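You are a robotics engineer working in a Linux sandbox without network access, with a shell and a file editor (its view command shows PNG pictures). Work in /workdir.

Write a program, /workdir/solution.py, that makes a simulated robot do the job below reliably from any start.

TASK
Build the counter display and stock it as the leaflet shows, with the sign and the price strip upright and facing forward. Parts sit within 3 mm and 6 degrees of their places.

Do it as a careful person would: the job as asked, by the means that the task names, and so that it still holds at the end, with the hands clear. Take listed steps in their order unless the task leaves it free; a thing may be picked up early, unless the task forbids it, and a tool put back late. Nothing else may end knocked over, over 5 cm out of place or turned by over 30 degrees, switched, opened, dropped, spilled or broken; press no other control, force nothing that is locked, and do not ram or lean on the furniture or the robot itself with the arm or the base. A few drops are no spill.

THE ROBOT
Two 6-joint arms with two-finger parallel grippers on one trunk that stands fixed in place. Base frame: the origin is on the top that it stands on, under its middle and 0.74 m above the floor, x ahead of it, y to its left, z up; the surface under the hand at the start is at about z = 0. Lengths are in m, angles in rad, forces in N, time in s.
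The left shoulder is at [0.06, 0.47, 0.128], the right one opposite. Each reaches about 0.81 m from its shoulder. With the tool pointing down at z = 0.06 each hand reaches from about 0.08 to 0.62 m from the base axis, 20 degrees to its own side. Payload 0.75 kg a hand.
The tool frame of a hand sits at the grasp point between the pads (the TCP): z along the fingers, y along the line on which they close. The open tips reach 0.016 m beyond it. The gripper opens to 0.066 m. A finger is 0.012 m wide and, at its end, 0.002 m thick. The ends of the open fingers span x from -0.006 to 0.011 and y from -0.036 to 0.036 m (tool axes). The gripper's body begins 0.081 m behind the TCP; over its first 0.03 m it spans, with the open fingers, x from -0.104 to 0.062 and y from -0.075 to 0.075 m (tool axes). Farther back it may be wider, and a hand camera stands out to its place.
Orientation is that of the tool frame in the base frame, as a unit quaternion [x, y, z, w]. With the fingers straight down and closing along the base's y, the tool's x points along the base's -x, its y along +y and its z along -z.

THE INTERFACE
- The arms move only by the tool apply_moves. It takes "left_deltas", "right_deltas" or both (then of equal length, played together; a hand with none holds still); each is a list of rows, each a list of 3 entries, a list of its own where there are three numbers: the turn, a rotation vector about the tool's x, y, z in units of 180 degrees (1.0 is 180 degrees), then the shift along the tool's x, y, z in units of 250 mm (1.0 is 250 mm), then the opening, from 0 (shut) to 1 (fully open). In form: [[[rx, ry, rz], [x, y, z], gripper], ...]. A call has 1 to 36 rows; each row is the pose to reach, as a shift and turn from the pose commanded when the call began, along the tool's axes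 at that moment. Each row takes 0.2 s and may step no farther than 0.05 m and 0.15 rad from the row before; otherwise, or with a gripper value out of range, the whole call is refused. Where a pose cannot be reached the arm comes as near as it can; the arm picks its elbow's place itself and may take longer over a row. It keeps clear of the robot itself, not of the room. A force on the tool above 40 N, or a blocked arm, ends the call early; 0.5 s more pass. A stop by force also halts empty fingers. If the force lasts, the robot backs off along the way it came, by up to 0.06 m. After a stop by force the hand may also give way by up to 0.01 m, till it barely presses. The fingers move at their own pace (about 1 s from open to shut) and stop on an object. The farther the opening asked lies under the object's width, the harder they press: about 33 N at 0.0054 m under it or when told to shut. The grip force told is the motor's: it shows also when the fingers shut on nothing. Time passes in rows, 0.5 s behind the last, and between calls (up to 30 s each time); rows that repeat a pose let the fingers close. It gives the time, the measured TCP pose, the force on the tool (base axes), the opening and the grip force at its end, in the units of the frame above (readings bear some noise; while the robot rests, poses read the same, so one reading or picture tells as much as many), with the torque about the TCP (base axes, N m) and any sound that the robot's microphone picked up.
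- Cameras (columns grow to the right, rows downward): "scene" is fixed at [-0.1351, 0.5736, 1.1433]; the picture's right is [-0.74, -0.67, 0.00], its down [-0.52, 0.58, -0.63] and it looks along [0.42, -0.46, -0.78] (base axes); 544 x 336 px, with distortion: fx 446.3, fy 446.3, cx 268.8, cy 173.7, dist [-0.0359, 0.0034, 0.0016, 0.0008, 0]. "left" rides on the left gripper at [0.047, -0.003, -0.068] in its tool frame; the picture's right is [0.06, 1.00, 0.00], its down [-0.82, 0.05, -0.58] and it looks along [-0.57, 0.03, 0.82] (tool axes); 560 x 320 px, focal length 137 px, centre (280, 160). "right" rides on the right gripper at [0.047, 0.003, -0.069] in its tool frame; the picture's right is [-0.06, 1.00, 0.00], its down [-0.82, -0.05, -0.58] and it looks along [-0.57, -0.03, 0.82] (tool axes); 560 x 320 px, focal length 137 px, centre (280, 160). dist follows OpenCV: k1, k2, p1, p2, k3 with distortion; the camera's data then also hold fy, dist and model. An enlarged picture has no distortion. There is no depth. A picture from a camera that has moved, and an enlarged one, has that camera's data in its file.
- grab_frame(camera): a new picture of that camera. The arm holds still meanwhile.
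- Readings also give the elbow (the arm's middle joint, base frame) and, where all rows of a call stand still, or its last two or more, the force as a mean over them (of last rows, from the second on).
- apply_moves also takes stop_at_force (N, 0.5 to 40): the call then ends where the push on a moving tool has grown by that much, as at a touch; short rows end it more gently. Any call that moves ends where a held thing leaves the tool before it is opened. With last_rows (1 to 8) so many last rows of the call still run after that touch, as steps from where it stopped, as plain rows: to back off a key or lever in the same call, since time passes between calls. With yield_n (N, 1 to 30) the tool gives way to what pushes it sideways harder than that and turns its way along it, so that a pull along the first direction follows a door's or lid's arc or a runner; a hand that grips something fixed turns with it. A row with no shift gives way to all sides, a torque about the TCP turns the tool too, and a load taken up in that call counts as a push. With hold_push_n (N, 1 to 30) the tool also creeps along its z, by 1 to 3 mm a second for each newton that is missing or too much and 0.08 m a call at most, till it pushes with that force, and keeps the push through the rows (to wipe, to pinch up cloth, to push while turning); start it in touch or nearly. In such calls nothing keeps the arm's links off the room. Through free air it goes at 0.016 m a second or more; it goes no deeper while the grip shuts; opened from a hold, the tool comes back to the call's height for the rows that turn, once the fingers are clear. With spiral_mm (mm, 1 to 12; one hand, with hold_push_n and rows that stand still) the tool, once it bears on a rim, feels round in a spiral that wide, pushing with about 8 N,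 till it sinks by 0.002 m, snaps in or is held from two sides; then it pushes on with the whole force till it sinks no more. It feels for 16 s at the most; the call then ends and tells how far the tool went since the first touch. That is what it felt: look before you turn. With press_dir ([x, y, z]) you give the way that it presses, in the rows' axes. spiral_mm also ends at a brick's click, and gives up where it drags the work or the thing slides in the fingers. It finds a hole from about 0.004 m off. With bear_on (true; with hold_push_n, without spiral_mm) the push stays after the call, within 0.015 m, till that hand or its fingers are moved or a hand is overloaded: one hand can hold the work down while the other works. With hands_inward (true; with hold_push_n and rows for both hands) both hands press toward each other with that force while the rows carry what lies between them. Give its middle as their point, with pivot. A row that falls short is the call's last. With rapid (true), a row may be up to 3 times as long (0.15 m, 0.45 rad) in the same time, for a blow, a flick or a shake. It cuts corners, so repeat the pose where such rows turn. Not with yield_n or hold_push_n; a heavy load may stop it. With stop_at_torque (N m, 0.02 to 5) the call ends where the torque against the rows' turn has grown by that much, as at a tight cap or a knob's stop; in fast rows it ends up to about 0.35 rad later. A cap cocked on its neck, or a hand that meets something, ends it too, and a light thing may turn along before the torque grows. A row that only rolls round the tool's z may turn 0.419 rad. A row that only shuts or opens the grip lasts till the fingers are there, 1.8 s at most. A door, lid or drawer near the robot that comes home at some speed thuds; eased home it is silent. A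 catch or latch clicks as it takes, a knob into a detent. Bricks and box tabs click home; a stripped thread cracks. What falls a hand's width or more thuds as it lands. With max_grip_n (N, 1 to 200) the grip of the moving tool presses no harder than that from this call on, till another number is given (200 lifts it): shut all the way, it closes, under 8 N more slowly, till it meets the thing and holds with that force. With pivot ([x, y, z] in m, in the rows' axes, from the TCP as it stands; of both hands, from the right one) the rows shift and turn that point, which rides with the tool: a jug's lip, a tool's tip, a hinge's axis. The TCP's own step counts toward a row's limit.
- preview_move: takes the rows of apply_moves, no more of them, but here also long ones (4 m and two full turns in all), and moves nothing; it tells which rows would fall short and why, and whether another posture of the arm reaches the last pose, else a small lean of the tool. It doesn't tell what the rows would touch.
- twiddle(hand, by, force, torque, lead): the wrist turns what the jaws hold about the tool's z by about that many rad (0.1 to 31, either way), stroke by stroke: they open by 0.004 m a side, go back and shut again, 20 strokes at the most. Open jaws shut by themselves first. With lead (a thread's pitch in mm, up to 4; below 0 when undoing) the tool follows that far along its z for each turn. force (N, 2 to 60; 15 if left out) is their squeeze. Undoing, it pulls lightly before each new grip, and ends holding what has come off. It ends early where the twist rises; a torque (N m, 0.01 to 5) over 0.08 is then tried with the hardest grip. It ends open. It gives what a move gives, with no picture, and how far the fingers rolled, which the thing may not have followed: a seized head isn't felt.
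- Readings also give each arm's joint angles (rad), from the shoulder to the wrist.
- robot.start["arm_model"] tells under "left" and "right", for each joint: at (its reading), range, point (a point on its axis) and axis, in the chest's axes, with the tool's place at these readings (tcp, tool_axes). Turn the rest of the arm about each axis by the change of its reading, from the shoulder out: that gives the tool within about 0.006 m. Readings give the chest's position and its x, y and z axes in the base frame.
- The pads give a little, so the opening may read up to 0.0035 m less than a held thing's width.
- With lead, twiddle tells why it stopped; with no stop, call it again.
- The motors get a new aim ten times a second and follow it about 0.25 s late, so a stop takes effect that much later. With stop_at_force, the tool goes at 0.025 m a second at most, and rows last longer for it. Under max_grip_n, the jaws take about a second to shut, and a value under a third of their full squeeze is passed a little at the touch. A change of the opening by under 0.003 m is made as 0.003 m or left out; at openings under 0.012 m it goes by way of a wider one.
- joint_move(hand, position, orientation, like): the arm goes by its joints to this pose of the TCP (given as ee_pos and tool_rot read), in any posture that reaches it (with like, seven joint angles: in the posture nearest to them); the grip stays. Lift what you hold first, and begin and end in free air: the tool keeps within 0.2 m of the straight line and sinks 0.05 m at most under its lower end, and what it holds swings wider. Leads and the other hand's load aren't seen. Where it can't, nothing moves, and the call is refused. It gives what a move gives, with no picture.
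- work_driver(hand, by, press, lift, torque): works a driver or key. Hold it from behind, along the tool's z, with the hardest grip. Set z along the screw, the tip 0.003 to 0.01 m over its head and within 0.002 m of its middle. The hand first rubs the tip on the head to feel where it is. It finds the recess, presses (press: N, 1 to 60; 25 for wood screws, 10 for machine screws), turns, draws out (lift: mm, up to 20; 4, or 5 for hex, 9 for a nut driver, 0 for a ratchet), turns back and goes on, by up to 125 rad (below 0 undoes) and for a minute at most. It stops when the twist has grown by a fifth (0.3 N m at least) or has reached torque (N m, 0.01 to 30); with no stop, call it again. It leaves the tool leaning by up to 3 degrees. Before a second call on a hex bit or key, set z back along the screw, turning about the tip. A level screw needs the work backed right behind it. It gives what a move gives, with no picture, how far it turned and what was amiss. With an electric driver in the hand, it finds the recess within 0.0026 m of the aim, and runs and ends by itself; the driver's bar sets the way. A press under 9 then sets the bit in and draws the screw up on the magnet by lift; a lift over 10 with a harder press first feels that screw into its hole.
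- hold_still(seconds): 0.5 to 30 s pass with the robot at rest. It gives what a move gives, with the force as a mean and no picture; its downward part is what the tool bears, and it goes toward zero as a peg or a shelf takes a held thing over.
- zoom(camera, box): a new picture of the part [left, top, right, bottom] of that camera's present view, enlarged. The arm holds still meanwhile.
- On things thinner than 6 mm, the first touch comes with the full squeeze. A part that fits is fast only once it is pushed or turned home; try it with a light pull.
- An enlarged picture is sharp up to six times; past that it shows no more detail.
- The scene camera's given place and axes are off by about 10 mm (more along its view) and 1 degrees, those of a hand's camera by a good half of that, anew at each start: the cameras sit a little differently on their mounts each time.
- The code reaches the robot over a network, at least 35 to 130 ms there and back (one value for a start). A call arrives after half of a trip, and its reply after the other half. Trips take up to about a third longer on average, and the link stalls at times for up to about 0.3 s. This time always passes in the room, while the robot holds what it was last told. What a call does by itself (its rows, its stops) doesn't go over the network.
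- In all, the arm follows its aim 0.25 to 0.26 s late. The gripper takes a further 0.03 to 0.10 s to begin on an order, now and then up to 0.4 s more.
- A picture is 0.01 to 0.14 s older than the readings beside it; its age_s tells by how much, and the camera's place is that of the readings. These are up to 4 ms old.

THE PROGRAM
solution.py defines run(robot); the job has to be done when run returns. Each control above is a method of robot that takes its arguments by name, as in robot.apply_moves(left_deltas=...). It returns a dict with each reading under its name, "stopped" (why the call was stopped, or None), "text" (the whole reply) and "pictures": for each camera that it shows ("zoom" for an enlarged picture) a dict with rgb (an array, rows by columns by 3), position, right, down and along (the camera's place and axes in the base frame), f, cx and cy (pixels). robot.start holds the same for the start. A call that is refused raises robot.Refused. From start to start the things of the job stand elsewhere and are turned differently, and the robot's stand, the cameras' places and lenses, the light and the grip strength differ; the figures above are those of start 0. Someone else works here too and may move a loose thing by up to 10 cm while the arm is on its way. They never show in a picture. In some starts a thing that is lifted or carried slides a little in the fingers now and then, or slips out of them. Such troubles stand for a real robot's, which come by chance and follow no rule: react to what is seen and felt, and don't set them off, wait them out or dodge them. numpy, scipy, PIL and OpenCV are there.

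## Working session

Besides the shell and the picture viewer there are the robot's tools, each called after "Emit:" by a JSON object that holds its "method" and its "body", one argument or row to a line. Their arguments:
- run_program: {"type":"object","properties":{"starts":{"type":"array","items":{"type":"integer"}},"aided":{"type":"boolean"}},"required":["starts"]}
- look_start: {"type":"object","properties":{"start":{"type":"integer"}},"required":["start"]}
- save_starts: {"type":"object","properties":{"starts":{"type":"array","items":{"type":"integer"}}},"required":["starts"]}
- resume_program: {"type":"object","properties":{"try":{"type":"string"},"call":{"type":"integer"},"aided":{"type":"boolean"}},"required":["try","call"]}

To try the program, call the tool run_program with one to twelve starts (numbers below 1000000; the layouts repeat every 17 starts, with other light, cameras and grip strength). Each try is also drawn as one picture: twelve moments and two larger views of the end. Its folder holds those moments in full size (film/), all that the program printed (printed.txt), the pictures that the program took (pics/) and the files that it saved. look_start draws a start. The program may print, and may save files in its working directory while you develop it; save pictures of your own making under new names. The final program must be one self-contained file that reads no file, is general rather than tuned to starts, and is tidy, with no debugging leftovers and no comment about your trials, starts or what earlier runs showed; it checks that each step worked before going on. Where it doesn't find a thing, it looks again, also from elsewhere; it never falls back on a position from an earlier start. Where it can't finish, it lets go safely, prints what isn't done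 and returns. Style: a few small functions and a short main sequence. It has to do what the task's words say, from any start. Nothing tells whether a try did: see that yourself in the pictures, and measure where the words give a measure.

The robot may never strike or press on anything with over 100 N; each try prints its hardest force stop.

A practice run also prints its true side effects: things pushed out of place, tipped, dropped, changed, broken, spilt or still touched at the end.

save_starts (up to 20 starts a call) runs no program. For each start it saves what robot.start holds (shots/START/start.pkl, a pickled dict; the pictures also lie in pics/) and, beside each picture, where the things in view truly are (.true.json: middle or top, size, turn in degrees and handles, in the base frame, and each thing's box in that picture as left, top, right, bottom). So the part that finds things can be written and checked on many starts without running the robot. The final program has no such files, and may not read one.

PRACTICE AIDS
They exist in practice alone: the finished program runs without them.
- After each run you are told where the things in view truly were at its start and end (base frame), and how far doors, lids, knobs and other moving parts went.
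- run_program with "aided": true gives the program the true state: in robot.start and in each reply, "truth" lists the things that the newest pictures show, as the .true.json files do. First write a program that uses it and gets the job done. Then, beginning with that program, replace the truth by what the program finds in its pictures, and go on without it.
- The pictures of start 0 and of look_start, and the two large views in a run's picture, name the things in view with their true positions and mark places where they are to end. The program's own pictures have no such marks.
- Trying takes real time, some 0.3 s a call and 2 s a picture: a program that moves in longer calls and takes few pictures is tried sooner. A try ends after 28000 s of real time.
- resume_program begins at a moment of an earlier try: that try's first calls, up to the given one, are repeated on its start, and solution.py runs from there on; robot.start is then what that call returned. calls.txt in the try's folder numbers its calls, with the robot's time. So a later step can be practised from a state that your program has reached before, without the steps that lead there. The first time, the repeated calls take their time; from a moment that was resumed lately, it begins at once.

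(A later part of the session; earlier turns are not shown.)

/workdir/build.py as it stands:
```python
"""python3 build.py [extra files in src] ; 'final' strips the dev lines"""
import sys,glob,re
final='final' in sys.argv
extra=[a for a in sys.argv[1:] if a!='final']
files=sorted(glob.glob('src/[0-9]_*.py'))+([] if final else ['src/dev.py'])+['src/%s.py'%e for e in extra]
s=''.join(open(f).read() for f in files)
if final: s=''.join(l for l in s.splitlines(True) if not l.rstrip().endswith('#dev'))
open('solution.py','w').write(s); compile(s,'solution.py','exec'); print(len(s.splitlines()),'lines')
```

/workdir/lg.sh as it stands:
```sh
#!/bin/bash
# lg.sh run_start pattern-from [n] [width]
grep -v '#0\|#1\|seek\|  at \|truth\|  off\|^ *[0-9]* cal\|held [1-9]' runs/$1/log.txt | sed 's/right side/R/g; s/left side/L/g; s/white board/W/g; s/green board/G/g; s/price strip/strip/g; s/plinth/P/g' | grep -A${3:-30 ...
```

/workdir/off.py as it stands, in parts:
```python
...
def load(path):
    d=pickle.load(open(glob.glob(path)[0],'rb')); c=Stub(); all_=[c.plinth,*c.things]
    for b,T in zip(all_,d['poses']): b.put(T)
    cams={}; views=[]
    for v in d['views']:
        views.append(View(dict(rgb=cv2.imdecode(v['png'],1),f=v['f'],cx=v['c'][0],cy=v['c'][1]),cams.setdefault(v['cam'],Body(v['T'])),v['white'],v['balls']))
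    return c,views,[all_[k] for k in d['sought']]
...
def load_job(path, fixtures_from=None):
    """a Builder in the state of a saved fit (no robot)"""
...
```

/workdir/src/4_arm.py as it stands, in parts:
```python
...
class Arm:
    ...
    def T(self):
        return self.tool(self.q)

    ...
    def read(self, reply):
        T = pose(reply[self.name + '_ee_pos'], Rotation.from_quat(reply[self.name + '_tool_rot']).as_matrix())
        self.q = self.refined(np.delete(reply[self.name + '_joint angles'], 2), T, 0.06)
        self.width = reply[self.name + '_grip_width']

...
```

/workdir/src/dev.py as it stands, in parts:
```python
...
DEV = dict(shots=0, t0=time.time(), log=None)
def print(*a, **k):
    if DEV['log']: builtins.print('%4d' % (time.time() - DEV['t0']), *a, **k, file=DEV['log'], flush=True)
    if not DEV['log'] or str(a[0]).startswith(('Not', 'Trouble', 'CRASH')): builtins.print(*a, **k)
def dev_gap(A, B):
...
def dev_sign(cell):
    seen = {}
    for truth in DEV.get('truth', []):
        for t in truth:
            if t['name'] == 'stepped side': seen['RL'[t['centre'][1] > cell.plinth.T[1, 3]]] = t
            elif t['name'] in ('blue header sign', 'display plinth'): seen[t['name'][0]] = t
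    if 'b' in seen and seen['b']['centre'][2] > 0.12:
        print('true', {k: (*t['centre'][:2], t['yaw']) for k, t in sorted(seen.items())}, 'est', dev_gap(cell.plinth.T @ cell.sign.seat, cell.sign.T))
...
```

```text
truly, at the start (base frame, m): stepped side middle [0.301, 0.261, 0.076], turned 0.0 degrees; stepped side middle [0.371, 0.261, 0.076], turned 0.0 degrees; blue header sign middle [0.441, 0.265, 0.047], turned -90.0 degrees; yellow price strip middle [0.241, 0.265, 0.022], turned -90.0 degrees; white step board middle [0.23, -0.302, 0.007], turned -94.0 degrees; green step board middle [0.316, -0.3, 0.007], turned -88.0 degrees; red balm jar middle [0.404, -0.267, 0.017], turned 18.0 degrees; sealed spray middle [0.487, 0.031, 0.039], turned -160.0 degrees; orange balm jar middle [0.415, -0.409, 0.017], turned -11.0 degrees; sealed spray middle [0.153, -0.259, 0.039], turned -73.0 degrees; teal balm jar middle [0.361, -0.478, 0.017], turned -117.0 degrees; sealed spray middle [0.389, -0.352, 0.039], turned -2.0 degrees; purple balm jar middle [0.089, -0.207, 0.017], turned 134.0 degrees; sealed spray middle [0.438, -0.118, 0.039], turned 137.0 degrees; display plinth middle [0.316, -0.02, 0.01], turned -90.0 degrees; display leaflet middle [0.587, -0.32, 0.133], turned -90.0 degrees
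truly, at the end (base frame, m): stepped side middle [0.327, 0.091, 0.078], turned -89.0 degrees; stepped side middle [0.371, 0.261, 0.076], turned 0.0 degrees; blue header sign middle [0.441, 0.265, 0.047], turned -90.0 degrees; yellow price strip middle [0.241, 0.265, 0.022], turned -90.0 degrees; white step board middle [0.23, -0.302, 0.007], turned -94.0 degrees; green step board middle [0.316, -0.3, 0.007], turned -88.0 degrees; red balm jar middle [0.404, -0.267, 0.017], turned 18.0 degrees; sealed spray middle [0.487, 0.031, 0.039], turned -160.0 degrees; orange balm jar middle [0.415, -0.409, 0.017], turned -11.0 degrees; sealed spray middle [0.153, -0.259, 0.039], turned -73.0 degrees; teal balm jar middle [0.361, -0.478, 0.017], turned -117.0 degrees; sealed spray middle [0.389, -0.352, 0.039], turned -2.0 degrees; purple balm jar middle [0.089, -0.207, 0.017], turned 134.0 degrees; sealed spray middle [0.438, -0.118, 0.039], turned 137.0 degrees; spindle middle [0.436, 0.6, 0.048], turned 90.0 degrees; green crossbar middle [0.336, 0.63, 0.008], turned -86.0 degrees
uble: string indices must be integers, not 'numpy.bool'
CRASH     ~~~~^^^^^^^^^^^^
  File "solution.py", line 1450, in build
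    self.install(thing)
    ~~~~~~~~~~~~^^^^^^^
  File "solution.py", line 1389, in install
    self.deliver(thing, thing.stop if thing.troubles % 2 else thing.home)
    ~~~~~~~~~~~~^^^^^^^^^^^^^^^^^^^^^^^^^^^^^^^^^^^^^^^^^^^^^^^^^^^^^^^^^
  File "solution.py", line 1380, in deliver
    self.place(thing, stop, self.carry(thing, self.seat_of(thing) if stop is None else stop))
    ~~~~~~~~~~^^^^^^^^^^^^^^^^^^^^^^^^^^^^^^^^^^^^^^^^^^^^^^^^^^^^^^^^^^^^^^^^^^^^^^^^^^^^^^^
  File "solution.py", line 1342, in place
    dev_sign(self)  #dev
    ~~~~~~~~^^^^^^
  File "solution.py", line 1542, in dev_sign
    if t['name'] == 'stepped side': seen['RL'[t['centre'][1] > cell.plinth.T[1, 3]]] = t
                                         ~~~~^^^^^^^^^^^^^^^^^^^^^^^^^^^^^^^^^^^^^^
TypeError: string indices must be integers, not 'numpy.bool'

Trouble: the right hand does not get down to the right side
Trouble: the right side does not go in
Trouble: the right side does not go in
Trouble: string indices must be integers, not 'numpy.bool'
CRASH Traceback (most recent call last):
  File "solution.py", line 1468, in attempt
    step(*arguments)
    ~~~~^^^^^^^^^^^^
  File "solution.py", line 1380, in deliver
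    self.place(thing, stop, self.carry(thing, self.seat_of(thing) if stop is None else stop))
    ~~~~~~~~~~^^^^^^^^^^^^^^^^^^^^^^^^^^^^^^^^^^^^^^^^^^^^^^^^^^^^^^^^^^^^^^^^^^^^^^^^^^^^^^^
  File "solution.py", line 1342, in place
    dev_sign(self)  #dev
    ~~~~~~~~^^^^^^
  File "solution.py", line 1542, in dev_sign
    if t['name'] == 'stepped side': seen['RL'[t['centre'][1] > cell.plinth.T[1, 3]]] = t
                                         ~~~~^^^^^^^^^^^^^^^^^^^^^^^^^^^^^^^^^^^^^^
TypeError: string indices must be integers, not 'numpy.bool'

Not done: the right side is not in its place.
Not done: the left side is not in its place.
Not done: the white board is not in its place.
Not done: the green board is not in its place.
Not done: the price strip is not in its place.
Not done: the sign is not in its place.
Not done: the spray is not in its place.
Not done: the spray is not in its place.
Not done: the spray is not in its place.
Not done: the spray is not in its place.
Not done: the red jar is not in its place.
Not done: the orange jar is not in its place.
Not done: the teal jar is not in its place.
Not done: the purple jar is not in its place.

start 70: the program ran to its end; ended at 1497 s after 770 calls; force stops 0; side effects: none; picture: runs/022_start70/film.png
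truly, at the start (base frame, m): stepped side middle [0.301, 0.311, 0.076], turned 0.0 degrees; stepped side middle [0.371, 0.311, 0.076], turned 0.0 degrees; blue header sign middle [0.441, 0.315, 0.047], turned -90.0 degrees; yellow price strip middle [0.241, 0.315, 0.022], turned -90.0 degrees; white step board middle [0.255, -0.292, 0.007], turned -98.0 degrees; green step board middle [0.362, -0.247, 0.007], turned -93.0 degrees; red balm jar middle [0.053, -0.268, 0.017], turned 117.0 degrees; sealed spray middle [0.558, -0.013, 0.039], turned 83.0 degrees; orange balm jar middle [0.36, -0.47, 0.017], turned 11.0 degrees; sealed spray middle [0.429, -0.397, 0.039], turned 155.0 degrees; teal balm jar middle [0.086, -0.163, 0.017], turned 98.0 degrees; sealed spray middle [0.151, -0.045, 0.039], turned -164.0 degrees; purple balm jar middle [0.451, -0.216, 0.017], turned 5.0 degrees; sealed spray middle [0.481, 0.037, 0.039], turned -147.0 degrees; display plinth middle [0.316, 0.03, 0.01], turned -90.0 degrees; display leaflet middle [0.594, -0.275, 0.133], turned -89.0 degrees
truly, at the end (base frame, m): stepped side middle [0.34, -0.113, 0.078], turned -86.0 degrees; stepped side middle [0.446, 0.174, 0.019], turned -65.0 degrees; blue header sign middle [0.436, 0.316, 0.046], turned -90.0 degrees; yellow price strip middle [0.241, 0.315, 0.022], turned -90.0 degrees; white step board middle [0.255, -0.292, 0.007], turned -98.0 degrees; green step board middle [0.364, -0.255, 0.007], turned -94.0 degrees; red balm jar middle [0.053, -0.268, 0.017], turned 117.0 degrees; sealed spray middle [0.558, -0.013, 0.039], turned 83.0 degrees; orange balm jar middle [0.36, -0.47, 0.017], turned 11.0 degrees; sealed spray middle [0.429, -0.397, 0.039], turned 155.0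 degrees; teal balm jar middle [0.086, -0.163, 0.017], turned 98.0 degrees; sealed spray middle [0.151, -0.045, 0.039], turned -164.0 degrees; purple balm jar middle [0.451, -0.216, 0.017], turned 5.0 degrees; sealed spray middle [0.481, 0.037, 0.039], turned -147.0 degrees; spindle middle [0.436, 0.65, 0.048], turned 90.0 degrees; blue coupling middle [0.311, -0.662, 0.008], turned 90.0 degrees
^
TypeError: string indices must be integers, not 'numpy.bool'

Trouble: string indices must be integers, not 'numpy.bool'
CRASH Traceback (most recent call last):
  File "solution.py", line 1468, in attempt
    step(*arguments)
    ~~~~^^^^^^^^^^^^
  File "solution.py", line 1442, in build
    self.review()
    ~~~~~~~~~~~^^
  File "solution.py", line 1367, in review
    dev_sign(self)  #dev
    ~~~~~~~~^^^^^^
  File "solution.py", line 1542, in dev_sign
    if t['name'] == 'stepped side': seen['RL'[t['centre'][1] > cell.plinth.T[1, 3]]] = t
                                         ~~~~^^^^^^^^^^^^^^^^^^^^^^^^^^^^^^^^^^^^^^
TypeError: string indices must be integers, not 'numpy.bool'

Trouble: the right side does not go in
Trouble: the right arm finds no place to look from
Trouble: the right side can not be put in as it is held
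Trouble: string indices must be integers, not 'numpy.bool'
CRASH     ~~~~^^^^^^^^^^^^
  File "solution.py", line 1450, in build
    self.install(thing)
    ~~~~~~~~~~~~^^^^^^^
  File "solution.py", line 1389, in install
    self.deliver(thing, thing.stop if thing.troubles % 2 else thing.home)
    ~~~~~~~~~~~~^^^^^^^^^^^^^^^^^^^^^^^^^^^^^^^^^^^^^^^^^^^^^^^^^^^^^^^^^
  File "solution.py", line 1380, in deliver
    self.place(thing, stop, self.carry(thing, self.seat_of(thing) if stop is None else stop))
    ~~~~~~~~~~^^^^^^^^^^^^^^^^^^^^^^^^^^^^^^^^^^^^^^^^^^^^^^^^^^^^^^^^^^^^^^^^^^^^^^^^^^^^^^^
  File "solution.py", line 1342, in place
    dev_sign(self)  #dev
    ~~~~~~~~^^^^^^
  File "solution.py", line 1542, in dev_sign
    if t['name'] == 'stepped side': seen['RL'[t['centre'][1] > cell.plinth.T[1, 3]]] = t
                                         ~~~~^^^^^^^^^^^^^^^^^^^^^^^^^^^^^^^^^^^^^^
TypeError: string indices must be integers, not 'numpy.bool'

Trouble: the right side does not go in
Trouble: the right side does not go in
Not done: the right side is not in its place.
Not done: the left side is not in its place.
Not done: the white board is not in its place.
Not done: the green board is not in its place.
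Not done: the price strip is not in its place.
Not done: the sign is not in its place.
Not done: the spray is not in its place.
Not done: the spray is not in its place.
Not done: the spray is not in its place.
Not done: the spray is not in its place.
Not done: the red jar is not in its place.
Not done: the orange jar is not in its place.
Not done: the teal jar is not in its place.
Not done: the purple jar is not in its place.

start 75: the program ran to its end; ended at 2744 s after 1098 calls; force stops 0; side effects: none; picture: runs/022_start75/film.png
truly, at the start (base frame, m): stepped side middle [0.351, 0.311, 0.076], turned 0.0 degrees; stepped side middle [0.421, 0.311, 0.076], turned 0.0 degrees; blue header sign middle [0.491, 0.315, 0.047], turned -90.0 degrees; yellow price strip middle [0.291, 0.315, 0.022], turned -90.0 degrees; white step board middle [0.137, -0.221, 0.007], turned 65.0 degrees; green step board middle [0.374, -0.309, 0.007], turned -88.0 degrees; red balm jar middle [0.528, -0.024, 0.017], turned 6.0 degrees; sealed spray middle [0.577, 0.051, 0.039], turned -166.0 degrees; orange balm jar middle [0.506, 0.11, 0.017], turned 113.0 degrees; sealed spray middle [0.442, -0.227, 0.039], turned -39.0 degrees; teal balm jar middle [0.455, -0.342, 0.017], turned 174.0 degrees; sealed spray middle [0.156, -0.025, 0.039], turned -103.0 degrees; purple balm jar middle [0.489, -0.166, 0.017], turned -21.0 degrees; sealed spray middle [0.455, -0.286, 0.039], turned -20.0 degrees; display plinth middle [0.366, 0.03, 0.01], turned -90.0 degrees; display leaflet middle [0.646, -0.293, 0.133], turned -89.0 degrees
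truly, at the end (base frame, m): stepped side middle [0.377, -0.074, 0.078], turned -90.0 degrees; stepped side middle [0.421, 0.311, 0.076], turned 0.0 degrees; blue header sign middle [0.491, 0.315, 0.047], turned -90.0 degrees; yellow price strip middle [0.291, 0.315, 0.022], turned -90.0 degrees; white step board middle [0.137, -0.221, 0.007], turned 65.0 degrees; green step board middle [0.374, -0.309, 0.007], turned -88.0 degrees; red balm jar middle [0.187, 0.173, 0.017], turned 92.0 degrees; sealed spray middle [0.577, 0.051, 0.039], turned -166.0 degrees; orange balm jar middle [0.506, 0.11, 0.017], turned 113.0 degrees; sealed spray middle [0.442, -0.227, 0.039], turned -39.0 degrees; teal balm jar middle [0.455, -0.342, 0.017], turned 174.0 degrees; sealed spray middle [0.156, -0.025, 0.039], turned -103.0 degrees; purple balm jar middle [0.489, -0.166, 0.017], turned -21.0 degrees; sealed spray middle [0.455, -0.286, 0.039], turned -20.0 degrees; spindle middle [0.486, 0.65, 0.048], turned 90.0 degrees; blue coupling middle [0.361, -0.662, 0.008], turned 90.0 degrees
 string indices must be integers, not 'numpy.bool'
CRASH Traceback (most recent call last):
  File "solution.py", line 1468, in attempt
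    step(*arguments)
    ~~~~^^^^^^^^^^^^
  File "solution.py", line 1442, in build
    self.review()
    ~~~~~~~~~~~^^
  File "solution.py", line 1367, in review
    dev_sign(self)  #dev
    ~~~~~~~~^^^^^^
  File "solution.py", line 1542, in dev_sign
    if t['name'] == 'stepped side': seen['RL'[t['centre'][1] > cell.plinth.T[1, 3]]] = t
                                         ~~~~^^^^^^^^^^^^^^^^^^^^^^^^^^^^^^^^^^^^^^
TypeError: string indices must be integers, not 'numpy.bool'

Trouble: string indices must be integers, not 'numpy.bool'
CRASH Traceback (most recent call last):
  File "solution.py", line 1468, in attempt
    step(*arguments)
    ~~~~^^^^^^^^^^^^
  File "solution.py", line 1442, in build
    self.review()
    ~~~~~~~~~~~^^
  File "solution.py", line 1367, in review
    dev_sign(self)  #dev
    ~~~~~~~~^^^^^^
  File "solution.py", line 1542, in dev_sign
    if t['name'] == 'stepped side': seen['RL'[t['centre'][1] > cell.plinth.T[1, 3]]] = t
                                         ~~~~^^^^^^^^^^^^^^^^^^^^^^^^^^^^^^^^^^^^^^
TypeError: string indices must be integers, not 'numpy.bool'

Trouble: string indices must be integers, not 'numpy.bool'
CRASH Traceback (most recent call last):
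  File "solution.py", line 1468, in attempt
    step(*arguments)
    ~~~~^^^^^^^^^^^^
  File "solution.py", line 1442, in build
    self.review()
    ~~~~~~~~~~~^^
  File "solution.py", line 1367, in review
    dev_sign(self)  #dev
    ~~~~~~~~^^^^^^
  File "solution.py", line 1542, in dev_sign
    if t['name'] == 'stepped side': seen['RL'[t['centre'][1] > cell.plinth.T[1, 3]]] = t
                                         ~~~~^^^^^^^^^^^^^^^^^^^^^^^^^^^^^^^^^^^^^^
TypeError: string indices must be integers, not 'numpy.bool'

Not done: the right side is not in its place.
Not done: the left side is not in its place.
Not done: the white board is not in its place.
Not done: the green board is not in its place.
Not done: the price strip is not in its place.
Not done: the sign is not in its place.
Not done: the spray is not in its place.
Not done: the spray is not in its place.
Not done: the spray is not in its place.
Not done: the spray is not in its place.
Not done: the red jar is not in its place.
Not done: the orange jar is not in its place.
Not done: the teal jar is not in its place.
Not done: the purple jar is not in its place.

start 71: the program ran to its end; ended at 2865 s after 1112 calls; force stops 0; side effects: none; picture: runs/022_start71/film.png
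truly, at the start (base frame, m): stepped side middle [0.251, 0.361, 0.076], turned 0.0 degrees; stepped side middle [0.321, 0.361, 0.076], turned 0.0 degrees; blue header sign middle [0.391, 0.365, 0.047], turned -90.0 degrees; yellow price strip middle [0.191, 0.365, 0.022], turned -90.0 degrees; white step board middle [0.04, -0.195, 0.007], turned 101.0 degrees; green step board middle [0.256, -0.2, 0.007], turned -88.0 degrees; red balm jar middle [0.389, -0.008, 0.017], turned 35.0 degrees; sealed spray middle [0.396, 0.182, 0.039], turned -56.0 degrees; orange balm jar middle [0.409, 0.061, 0.017], turned 157.0 degrees; sealed spray middle [0.149, -0.137, 0.039], turned 172.0 degrees; teal balm jar middle [0.376, -0.287, 0.017], turned -30.0 degrees; sealed spray middle [0.381, -0.391, 0.039], turned -71.0 degrees; purple balm jar middle [0.249, -0.374, 0.017], turned -151.0 degrees; sealed spray middle [0.171, -0.214, 0.039], turned -34.0 degrees; display plinth middle [0.266, 0.08, 0.01], turned -90.0 degrees; display leaflet middle [0.533, -0.223, 0.133], turned -90.0 degrees
truly, at the end (base frame, m): stepped side middle [0.276, -0.025, 0.078], turned -90.0 degrees; stepped side middle [0.321, 0.361, 0.076], turned 0.0 degrees; blue header sign middle [0.391, 0.365, 0.047], turned -90.0 degrees; yellow price strip middle [0.191, 0.365, 0.022], turned -90.0 degrees; white step board middle [0.04, -0.195, 0.007], turned 101.0 degrees; green step board middle [0.256, -0.2, 0.007], turned -88.0 degrees; red balm jar middle [0.112, 0.118, 0.017], turned -67.0 degrees; sealed spray middle [0.396, 0.182, 0.039], turned -56.0 degrees; orange balm jar middle [0.409, 0.061, 0.017], turned 157.0 degrees; sealed spray middle [0.149, -0.137, 0.039], turned 172.0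 degrees; teal balm jar middle [0.376, -0.287, 0.017], turned -30.0 degrees; sealed spray middle [0.381, -0.391, 0.039], turned -71.0 degrees; purple balm jar middle [0.249, -0.374, 0.017], turned -151.0 degrees; sealed spray middle [0.171, -0.214, 0.039], turned -34.0 degrees; blue coupling middle [0.261, -0.612, 0.008], turned 90.0 degrees; black plug middle [0.371, -0.615, 0.007], turned 90.0 degrees
 string indices must be integers, not 'numpy.bool'
CRASH Traceback (most recent call last):
  File "solution.py", line 1468, in attempt
    step(*arguments)
    ~~~~^^^^^^^^^^^^
  File "solution.py", line 1442, in build
    self.review()
    ~~~~~~~~~~~^^
  File "solution.py", line 1367, in review
    dev_sign(self)  #dev
    ~~~~~~~~^^^^^^
  File "solution.py", line 1542, in dev_sign
    if t['name'] == 'stepped side': seen['RL'[t['centre'][1] > cell.plinth.T[1, 3]]] = t
                                         ~~~~^^^^^^^^^^^^^^^^^^^^^^^^^^^^^^^^^^^^^^
TypeError: string indices must be integers, not 'numpy.bool'

Trouble: string indices must be integers, not 'numpy.bool'
CRASH Traceback (most recent call last):
  File "solution.py", line 1468, in attempt
    step(*arguments)
    ~~~~^^^^^^^^^^^^
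  File "solution.py", line 1442, in build
    self.review()
    ~~~~~~~~~~~^^
  File "solution.py", line 1367, in review
    dev_sign(self)  #dev
    ~~~~~~~~^^^^^^
  File "solution.py", line 1542, in dev_sign
    if t['name'] == 'stepped side': seen['RL'[t['centre'][1] > cell.plinth.T[1, 3]]] = t
                                         ~~~~^^^^^^^^^^^^^^^^^^^^^^^^^^^^^^^^^^^^^^
TypeError: string indices must be integers, not 'numpy.bool'

Trouble: string indices must be integers, not 'numpy.bool'
CRASH Traceback (most recent call last):
  File "solution.py", line 1468, in attempt
    step(*arguments)
    ~~~~^^^^^^^^^^^^
  File "solution.py", line 1442, in build
    self.review()
    ~~~~~~~~~~~^^
  File "solution.py", line 1367, in review
    dev_sign(self)  #dev
    ~~~~~~~~^^^^^^
  File "solution.py", line 1542, in dev_sign
    if t['name'] == 'stepped side': seen['RL'[t['centre'][1] > cell.plinth.T[1, 3]]] = t
                                         ~~~~^^^^^^^^^^^^^^^^^^^^^^^^^^^^^^^^^^^^^^
TypeError: string indices must be integers, not 'numpy.bool'

Not done: the right side is not in its place.
Not done: the left side is not in its place.
Not done: the white board is not in its place.
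Not done: the green board is not in its place.
Not done: the price strip is not in its place.
Not done: the sign is not in its place.
Not done: the spray is not in its place.
Not done: the spray is not in its place.
Not done: the spray is not in its place.
Not done: the spray is not in its place.
Not done: the red jar is not in its place.
Not done: the orange jar is not in its place.
Not done: the teal jar is not in its place.
Not done: the purple jar is not in its place.

start 89: the program ran to its end; ended at 2794 s after 1149 calls; force stops 0; side effects: none; picture: runs/022_start89/film.png
truly, at the start (base frame, m): stepped side middle [0.351, 0.211, 0.076], turned 0.0 degrees; stepped side middle [0.421, 0.211, 0.076], turned 0.0 degrees; blue header sign middle [0.491, 0.215, 0.047], turned -90.0 degrees; yellow price strip middle [0.291, 0.215, 0.022], turned -90.0 degrees; white step board middle [0.221, -0.371, 0.007], turned 118.0 degrees; green step board middle [0.35, -0.35, 0.007], turned -89.0 degrees; red balm jar middle [0.497, -0.102, 0.017], turned 94.0 degrees; sealed spray middle [0.462, -0.315, 0.039], turned -71.0 degrees; orange balm jar middle [0.561, 0.075, 0.017], turned -52.0 degrees; sealed spray middle [0.162, -0.171, 0.039], turned 55.0 degrees; teal balm jar middle [0.476, -0.537, 0.017], turned 114.0 degrees; sealed spray middle [0.465, -0.372, 0.039], turned 14.0 degrees; purple balm jar middle [0.487, -0.237, 0.017], turned 168.0 degrees; sealed spray middle [0.48, -0.428, 0.039], turned -142.0 degrees; display plinth middle [0.366, -0.07, 0.01], turned -90.0 degrees; display leaflet middle [0.631, -0.42, 0.133], turned -90.0 degrees
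truly, at the end (base frame, m): stepped side middle [0.375, -0.176, 0.078], turned -90.0 degrees; stepped side middle [0.421, 0.211, 0.076], turned 0.0 degrees; blue header sign middle [0.491, 0.215, 0.047], turned -90.0 degrees; yellow price strip middle [0.291, 0.215, 0.022], turned -90.0 degrees; white step board middle [0.221, -0.371, 0.007], turned 118.0 degrees; green step board middle [0.35, -0.35, 0.007], turned -89.0 degrees; red balm jar middle [0.161, 0.049, 0.017], turned -104.0 degrees; orange balm jar middle [0.561, 0.075, 0.017], turned -52.0 degrees; teal balm jar middle [0.476, -0.537, 0.017], turned 114.0 degrees; sealed spray middle [0.465, -0.372, 0.039], turned 14.0 degrees; sealed spray middle [0.48, -0.428, 0.039], turned -142.0 degrees; green crossbar middle [0.386, 0.58, 0.008], turned -86.0 degrees; white plunger middle [0.296, 0.67, 0.018], turned 90.0 degrees; spindle middle [0.486, 0.55, 0.048], turned 90.0 degrees; brass thumb nut middle [0.486, 0.655, 0.038], turned 90.0 degrees; blue coupling middle [0.361, -0.762, 0.008], turned 90.0 degrees
 string indices must be integers, not 'numpy.bool'
CRASH Traceback (most recent call last):
  File "solution.py", line 1468, in attempt
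    step(*arguments)
    ~~~~^^^^^^^^^^^^
  File "solution.py", line 1442, in build
    self.review()
    ~~~~~~~~~~~^^
  File "solution.py", line 1367, in review
    dev_sign(self)  #dev
    ~~~~~~~~^^^^^^
  File "solution.py", line 1542, in dev_sign
    if t['name'] == 'stepped side': seen['RL'[t['centre'][1] > cell.plinth.T[1, 3]]] = t
                                         ~~~~^^^^^^^^^^^^^^^^^^^^^^^^^^^^^^^^^^^^^^
TypeError: string indices must be integers, not 'numpy.bool'

Trouble: string indices must be integers, not 'numpy.bool'
CRASH Traceback (most recent call last):
  File "solution.py", line 1468, in attempt
    step(*arguments)
    ~~~~^^^^^^^^^^^^
  File "solution.py", line 1442, in build
    self.review()
    ~~~~~~~~~~~^^
  File "solution.py", line 1367, in review
    dev_sign(self)  #dev
    ~~~~~~~~^^^^^^
  File "solution.py", line 1542, in dev_sign
    if t['name'] == 'stepped side': seen['RL'[t['centre'][1] > cell.plinth.T[1, 3]]] = t
                                         ~~~~^^^^^^^^^^^^^^^^^^^^^^^^^^^^^^^^^^^^^^
TypeError: string indices must be integers, not 'numpy.bool'

Trouble: string indices must be integers, not 'numpy.bool'
CRASH Traceback (most recent call last):
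  File "solution.py", line 1468, in attempt
    step(*arguments)
    ~~~~^^^^^^^^^^^^
  File "solution.py", line 1442, in build
    self.review()
    ~~~~~~~~~~~^^
  File "solution.py", line 1367, in review
    dev_sign(self)  #dev
    ~~~~~~~~^^^^^^
  File "solution.py", line 1542, in dev_sign
    if t['name'] == 'stepped side': seen['RL'[t['centre'][1] > cell.plinth.T[1, 3]]] = t
                                         ~~~~^^^^^^^^^^^^^^^^^^^^^^^^^^^^^^^^^^^^^^
TypeError: string indices must be integers, not 'numpy.bool'

Not done: the right side is not in its place.
Not done: the left side is not in its place.
Not done: the white board is not in its place.
Not done: the green board is not in its place.
Not done: the price strip is not in its place.
Not done: the sign is not in its place.
Not done: the spray is not in its place.
Not done: the spray is not in its place.
Not done: the spray is not in its place.
Not done: the spray is not in its place.
Not done: the red jar is not in its place.
Not done: the orange jar is not in its place.
Not done: the teal jar is not in its place.
Not done: the purple jar is not in its place.
```

```bash
cd /workdir; python3 - <<'EOF'
s=open('src/dev.py').read()
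s=s.replace("seen['RL'[t['centre'][1] > cell.plinth.T[1, 3]]]","seen['RL'[int(t['centre'][1] > cell.plinth.T[1, 3])]]")
s=s.replace("""    if not DEV['log'] or str(a[0]).startswith(('Not', 'Trouble', 'CRASH')): builtins.print(*a, **k)""",
"""    if not DEV['log']: builtins.print(*a, **k)
    elif str(a[0]).startswith(('Not', 'Trouble', 'CRASH')):
        DEV['said'] = DEV.get('said', 0) + 1
        if DEV['said'] <= 5: builtins.print(' '.join(map(str, a))[-160:])
        if str(a[0]) == 'CRASH' and DEV['said'] > 3: raise SystemExit""")
open('src/dev.py','w').write(s)
EOF
python3 build.py exp_stand
python3 - <<'EOF'
exec(open('/workdir/off.py').read())
job=load_job('runs/021_start23/134review.pkl')
d=pickle.load(open('runs/021_start23/000survey.pkl','rb'))
tr=[dict(t) for t in d['truth']]; tr[2]['centre']=[0.3,0,0.15]
DEV['truth']=[tr]; dev_sign(job)
EOF
./lg.sh 022_start70 "== R" 400 150 | grep -v "peck\|CRASH\|File\|~~\|^ *[a-zT]\|^$\|== .*jar\|== spray" | head -60
```

```text
1574 lines
true {'L': (0.371, 0.261, 0.0), 'b': (0.3, 0, -90.0), 'd': (0.316, -0.02, -90.0)} est [1.5 -2.0 0.7 | -0.0 -0.1 -0.1]
 236 == R left 0.8 direct 0.8 tilt -30 [ 8.  0. 60.] None
 250 pick look 0.91 [-1.7 0.3 0.0 | -0.1 0.0 0.1]
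 251 pick look 0.89 [-0.0 -0.1 -0.1 | -0.1 0.0 -0.1]
 253 pick look 0.93 [0.2 0.0 0.1 | -0.0 0.0 -0.0]
 254 grip 0.0048 [-1.0 -1.2 -1.1 | 0.1 -0.3 -0.2]
 257   held 0 [-1.7 -0.2 -1.1 | -0.2 1.6 0.0] R 0.75 
 264   held 0 [1.4 -0.1 2.7 | -0.1 -1.7 0.1] R 0.82 
 276   held 0 [-0.1 -0.3 -0.2 | -0.2 0.1 -0.2] R 0.75  P 0.75 [-1.6 -0.1 -0.0 | 0.0 -0.0 -0.1]
 276 heights 13.3 14.0 [-0.1 1.0 13.6 | 0.3 0.5 0.1]
 284   held 0 [-0.6 -0.1 0.2 | 0.1 0.4 0.2] R 0.74  P 0.74 [-0.1 -0.1 -0.0 | 0.0 -0.0 0.0]
 284 heights 0.5 0.6 [-0.1 0.2 0.5 | 0.2 0.0 0.0]
 291 left 0.83 [-0.0 -0.0 0.5 | -0.1 -0.0 0.2]
 291 Trouble: string indices must be integers, not 'numpy.bool'
 423   leaflet [ 0.18  -0.308]
 446
      R 0.78 [-0.1 -0.9 0.3 | -0.0 -0.1 0.1]
 446 Trouble: string indices must be integers, not 'numpy.bool'
 585   leaflet [ 0.181 -0.311]
 597 == R left 0.94 direct 0.94 tilt -25 [-3.  0. 50.] None
 615 pick look 0.97 [0.1 0.7 0.1 | -0.1 0.0 0.5]
 617 pick look 0.81 [-0.3 0.2 0.0 | 0.0 0.0 -0.2]
 619 pick look 0.92 [-0.3 -0.1 0.0 | -0.0 0.0 0.2]
 619 grip 0.0048 [0.9 -1.0 1.5 | -0.2 0.1 0.0]
 621   held 0 [0.6 -0.1 1.1 | -0.2 -0.1 0.1] R 0.77 
 630   held 0 [0.4 0.0 0.6 | 0.2 0.1 0.0] R 0.49 
 646   held 0 [-0.9 -0.1 -1.6 | -0.3 0.8 -0.2] R 0.41  P 0.54 [-1.1 -1.9 0.0 | -0.0 -0.0 0.1]
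 654 heights 25.7 26.8 [0.2 2.4 26.2 | -0.4 0.7 -0.0]
 669   held 0 [-1.7 1.0 -0.1 | 1.5 1.2 0.3] R 0.57  P 0.62 [-0.2 -6.2 0.0 | -0.0 -0.0 0.1]
 682 heights 11.0 11.7 [1.2 7.3 11.4 | 1.0 0.4 0.2]
 692   held 0 [-1.3 -0.1 0.2 | -0.3 1.3 -0.0] R 0.58  P 0.62 [0.5 -4.3 0.0 | -0.0 -0.0 0.5]
 704 heights 11.1 11.8 [2.3 5.5 11.5 | -0.5 0.4 -0.5]
 720   held 0 [0.3 -0.7 2.5 | -0.6 0.6 0.2] R 0.55  P 0.36 [0.9 -1.0 -0.0 | 0.0 -0.0 0.6]
 729 heights 13.4 14.0 [-2.0 1.3 13.7 | -0.6 0.3 -0.4]
 745   held 0 [-1.8 -0.8 -0.4 | 0.2 1.5 -0.3] R 0.61  P 0.42 [0.2 7.9 -0.0 | -0.0 -0.0 0.1]
 746 heights 12.9 13.8 [-1.6 -8.7 13.3 | 0.2 0.6 -0.6]
 760   held 0 [-1.1 0.1 0.1 | -0.3 1.0 0.0] R 0.54  P 0.48 [-0.1 0.4 -0.0 | -0.0 -0.0 -0.0]
 771 heights 13.2 13.7 [1.1 0.5 13.4 | -0.3 0.3 -0.2]
 788   held 0 [-0.8 0.0 0.3 | -0.1 0.7 0.1] R 0.53  P 0.44 [-0.2 0.1 -0.0 | -0.0 -0.0 0.0]
 793 heights 13.2 13.6 [0.4 -1.1 13.4 | -0.2 0.2 -0.2]
 806   held 0 [-0.8 0.2 0.2 | 0.4 0.8 -0.1] R 0.53  P 0.47 [-0.1 -0.1 -0.0 | -0.0 -0.0 0.0]
 812 heights 13.1 13.5 [-1.1 1.0 13.3 | 0.4 0.3 -0.4]
 828   held 0 [-0.6 -0.1 -0.0 | -0.4 0.6 0.1] R 0.53  P 0.47 [-0.0 0.1 -0.0 | -0.0 -0.0 -0.0]
 836 heights 13.2 13.5 [-0.1 2.1 13.3 | -0.3 0.2 0.1]
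 851   held 0 [-1.0 -0.0 0.4 | 0.2 1.1 -0.1] R 0.50  P 0.47 [0.0 -0.2 -0.0 | -0.0 -0.0 0.0]
 863 heights 13.1 13.4 [1.1 0.5 13.3 | 0.3 0.2 -0.1]
 877 Trouble: the R does not go in
 990   leaflet [ 0.171 -0.291]
1011   held 0 [-1.3 0.6 -3.6 | -0.1 1.4 0.0] R 0.75 
1012 Trouble: the right arm finds no place to look from
1148   leaflet [ 0.171 -0.287]
1154 stand R [0.164 0.117 0.058] [-9.5 0.2 0.8 | 0.3 11.1 0.2]
1171 stood [0.4 -0.3 -3.0 | 0.1 0.2 0.0] 6.0 0.0058
1175   held 0 [0.9 0.3 3.0 | 0.1 -0.3 0.2] R 0.81 
1179 stand R [0.172 0.11  0.055] [0.2 0.1 0.0 | 0.1 -0.3 0.2]
1186 stood [0.5 0.0 -3.1 | 0.1 0.2 -0.1] 6.4 0.0058
1189   held 0 [0.1 -0.2 3.1 | -0.2 -0.2 0.1] R 0.87 
1191 stand R [0.184 0.11  0.052] [0.1 -0.2 0.0 | -0.2 -0.2 0.1]
1198 stood [-0.4 0.8 -2.3 | 0.1 0.3 0.1] 6.3 0.0058
1204   held 0 [-2.1 0.3 3.3 | 0.4 1.4 0.0] R 0.67 
1209 stand R [0.161 0.094 0.048] [-1.0 0.3 0.0 | 0.4 1.4 0.0]
```

```bash
cd /workdir; ./lg.sh 022_start83 "== R" 400 150 | grep -v "CRASH\|File\|~~\|^ *[a-zT]\|^$\|== .*jar\|== spray" | head -64
```

```text
 275 == R left 1.88 direct inf tilt -15 [ 8.  0. 60.] [0.327 0.085 0.006]
 287 pick look 0.94 [-1.4 -0.8 -0.0 | -0.0 0.0 -0.1]
 289 pick look 0.93 [-0.1 0.1 0.1 | -0.0 0.0 -0.1]
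 290 pick look 0.99 [0.1 0.0 0.1 | -0.0 0.0 -0.0]
 292 grip 0.005 [0.7 0.4 0.6 | -0.2 0.1 -0.0]
 294   held 0 [-0.8 -0.6 0.6 | -0.3 0.2 -0.1] R 0.81 
 300   held 0 [0.4 -0.1 0.4 | 0.0 -0.3 -0.2] R 0.79 
 311   held 0 [-0.4 0.2 -0.9 | 0.0 0.2 -0.1] R 0.74  P 0.98 [-0.5 -0.4 0.0 | -0.0 -0.0 -0.1]
 311 heights 20.7 21.1 [0.0 1.4 20.9 | 0.4 0.2 -0.1]
 313 peck [0.0 -0.6 3.5 | -0.2 0.0 -0.1] [-0.1 -1.5 -2.4 | -0.3 -0.0 -0.1]
 319   held 0 [-0.4 0.2 0.2 | 0.2 0.3 -0.0] R 0.77  P 0.96 [-0.1 0.0 -0.0 | -0.0 -0.0 -0.0]
 319 heights 0.3 0.5 [-0.7 -0.6 0.4 | 0.2 0.1 -0.2]
 326 left 0.82 [-0.5 -0.7 0.3 | -0.0 0.0 -0.6]
 326 Trouble: string indices must be integers, not 'numpy.bool'
 444   leaflet [ 0.172 -0.305]
 461 == R right 1.0 direct 1.0 tilt -40 [16.  0. 48.] None
 481 pick look 0.63 [-1.0 -1.5 -0.2 | 0.1 0.0 0.2]
 484 pick look 0.85 [-0.0 -0.1 -0.2 | -0.0 0.0 0.0]
 485 pick look 0.76 [-0.1 -0.1 -0.4 | -0.0 0.0 0.0]
 488 grip 0.005 [1.0 -0.6 1.2 | 0.1 -0.1 0.1]
 490   held 0 [-0.3 -1.3 -1.0 | 0.0 0.1 -0.1] R 0.80 
 494   held 0 [-0.1 -0.2 -0.2 | -0.1 0.4 -0.2] R 0.69 
 510   held 0 [-0.0 -1.1 0.4 | -0.6 -0.2 -0.6] R 0.77  P 0.82 [-0.5 -0.1 -0.0 | 0.0 0.0 -0.0]
 510 heights 21.8 22.2 [0.5 3.4 22.0 | -0.2 -0.3 -0.6]
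 513 peck [0.4 1.0 5.2 | 0.2 -0.2 -0.3] [2.1 0.9 -1.1 | 0.1 -0.5 -0.1]
 517 peck [0.9 -0.4 0.5 | -0.2 0.0 -0.0] [1.6 1.4 -0.9 | 0.0 -0.4 0.2]
 520 peck [-1.9 1.6 2.6 | 0.1 0.2 0.1] [0.7 0.8 -0.8 | -0.1 -0.3 0.3]
 526   held 0 [-0.8 -0.2 0.4 | 0.1 0.7 0.1] R 0.70  P 0.81 [-0.2 -0.6 -0.0 | 0.0 0.0 -0.0]
 526 heights 13.6 14.1 [0.7 4.3 13.9 | 0.3 0.3 0.5]
 530 peck [0.3 1.7 4.2 | 0.3 -0.0 0.5] [0.4 2.5 -0.7 | 0.2 -0.3 0.6]
 533 peck [-0.2 0.2 3.4 | -0.0 0.1 0.0] [1.5 1.5 -0.9 | 0.3 -0.2 -0.0]
 535 peck [-0.6 1.8 2.8 | 0.3 -0.0 0.2] [-0.3 -0.6 -0.9 | 0.1 -0.4 0.4]
 541   held 0 [-0.4 -0.2 0.1 | -0.0 0.5 -0.0] R 0.76  P 0.85 [0.1 -0.1 -0.0 | 0.0 0.0 0.0]
 541 heights 13.6 13.7 [-0.1 2.6 13.7 | 0.5 0.1 0.5]
 544 peck [0.6 -1.7 2.3 | -0.1 0.1 -0.2] [0.7 0.6 -0.7 | 0.2 -0.4 0.1]
 547 peck [-0.6 -0.6 2.0 | -0.2 0.3 -0.1] [1.8 0.4 -0.8 | 0.2 -0.2 0.0]
 550 peck [-0.5 0.7 2.8 | 0.3 -0.1 0.1] [-0.7 0.6 -0.9 | 0.0 -0.4 0.5]
 554   held 0 [-0.4 -0.0 0.1 | 0.1 0.5 0.2] R 0.77  P 0.84 [0.0 -0.2 -0.0 | 0.0 0.0 -0.0]
 554 heights 13.6 13.8 [-0.7 4.0 13.7 | 0.5 0.1 0.8]
 559 peck [0.1 -1.0 2.6 | -0.3 0.1 -0.1] [2.1 0.5 -0.9 | 0.1 -0.3 -0.1]
 561 peck [-1.0 -0.3 3.1 | -0.2 0.2 -0.0] [1.3 0.6 -0.6 | 0.0 -0.2 0.3]
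 564 peck [-0.7 0.2 3.2 | 0.2 -0.0 0.1] [0.6 1.1 -0.9 | 0.1 -0.5 0.7]
 569   held 0 [-0.4 -0.1 0.3 | -0.2 0.6 -0.0] R 0.80  P 0.85 [0.1 -0.0 -0.0 | 0.0 0.0 0.0]
 569 heights 13.6 13.7 [0.6 4.2 13.7 | 0.2 0.0 0.8]
 572 peck [-0.3 -1.1 1.0 | -0.4 0.2 0.2] [0.9 1.2 -0.5 | 0.2 -0.3 0.2]
 575 peck [-0.6 0.2 3.6 | 0.0 0.1 0.4] [0.0 1.4 -0.8 | 0.0 -0.4 0.5]
 578 peck [-0.2 -1.2 1.5 | -0.2 0.2 0.2] [0.1 -0.0 -0.7 | 0.1 -0.3 0.3]
 583   held 0 [-0.5 -0.0 0.2 | -0.0 0.5 -0.1] R 0.78  P 0.83 [-0.1 -0.0 -0.0 | 0.0 -0.0 -0.0]
 583 heights 13.6 13.8 [0.3 3.1 13.7 | 0.4 0.1 0.4]
 586 peck [-1.1 0.9 3.0 | 0.2 0.1 0.2] [-0.3 1.1 -0.4 | -0.0 -0.2 0.6]
 591 peck [0.9 -1.7 2.0 | -0.1 0.2 -0.2] [1.5 0.2 -0.9 | 0.2 -0.3 0.2]
 594 peck [-0.9 1.3 1.9 | 0.1 -0.0 0.0] [1.4 3.3 -0.9 | 0.3 -0.4 0.3]
 599   held 0 [-0.4 0.1 0.3 | 0.2 0.5 -0.1] R 0.80  P 0.81 [-0.2 -0.0 -0.0 | 0.0 -0.0 -0.0]
 599 heights 13.6 13.8 [1.6 6.6 13.7 | 0.8 0.1 0.4]
 602 peck [-1.6 0.6 3.2 | -0.0 -0.1 -0.0] [-1.5 0.9 -0.6 | 0.3 -0.3 0.5]
 605 peck [0.2 -0.9 3.3 | -0.1 0.2 -0.2] [0.6 0.0 -0.7 | 0.1 -0.3 0.0]
 609 peck [1.6 -0.3 2.9 | -0.0 -0.1 -0.4] [2.6 1.2 -0.9 | -0.1 -0.5 0.4]
 613   held 0 [-0.6 -0.3 0.3 | -0.6 0.7 -0.2] R 0.73  P 0.82 [0.1 0.2 -0.0 | 0.0 0.0 0.0]
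 613 heights 13.6 13.7 [2.3 4.1 13.7 | -0.4 0.1 0.4]
 617 peck [0.7 0.4 4.4 | 0.0 0.0 0.1] [0.2 0.4 -0.5 | 0.2 -0.4 0.1]
 620 peck [1.1 -2.9 3.7 | -0.1 -0.2 -0.2] [2.3 -1.8 -1.5 | -0.3 -0.5 -0.1]
 624 peck [1.2 0.6 2.5 | -0.3 0.0 -0.1] [1.6 1.5 -0.3 | 0.2 -0.2 0.0]
 627   held 0 [-0.4 0.1 0.3 | 0.3 0.5 0.1] R 0.76  P 0.82 [0.2 0.3 -0.0 | 0.0 0.0 0.2]
 627 heights 13.7 14.0 [1.3 4.4 13.9 | 0.8 0.2 0.2]
```

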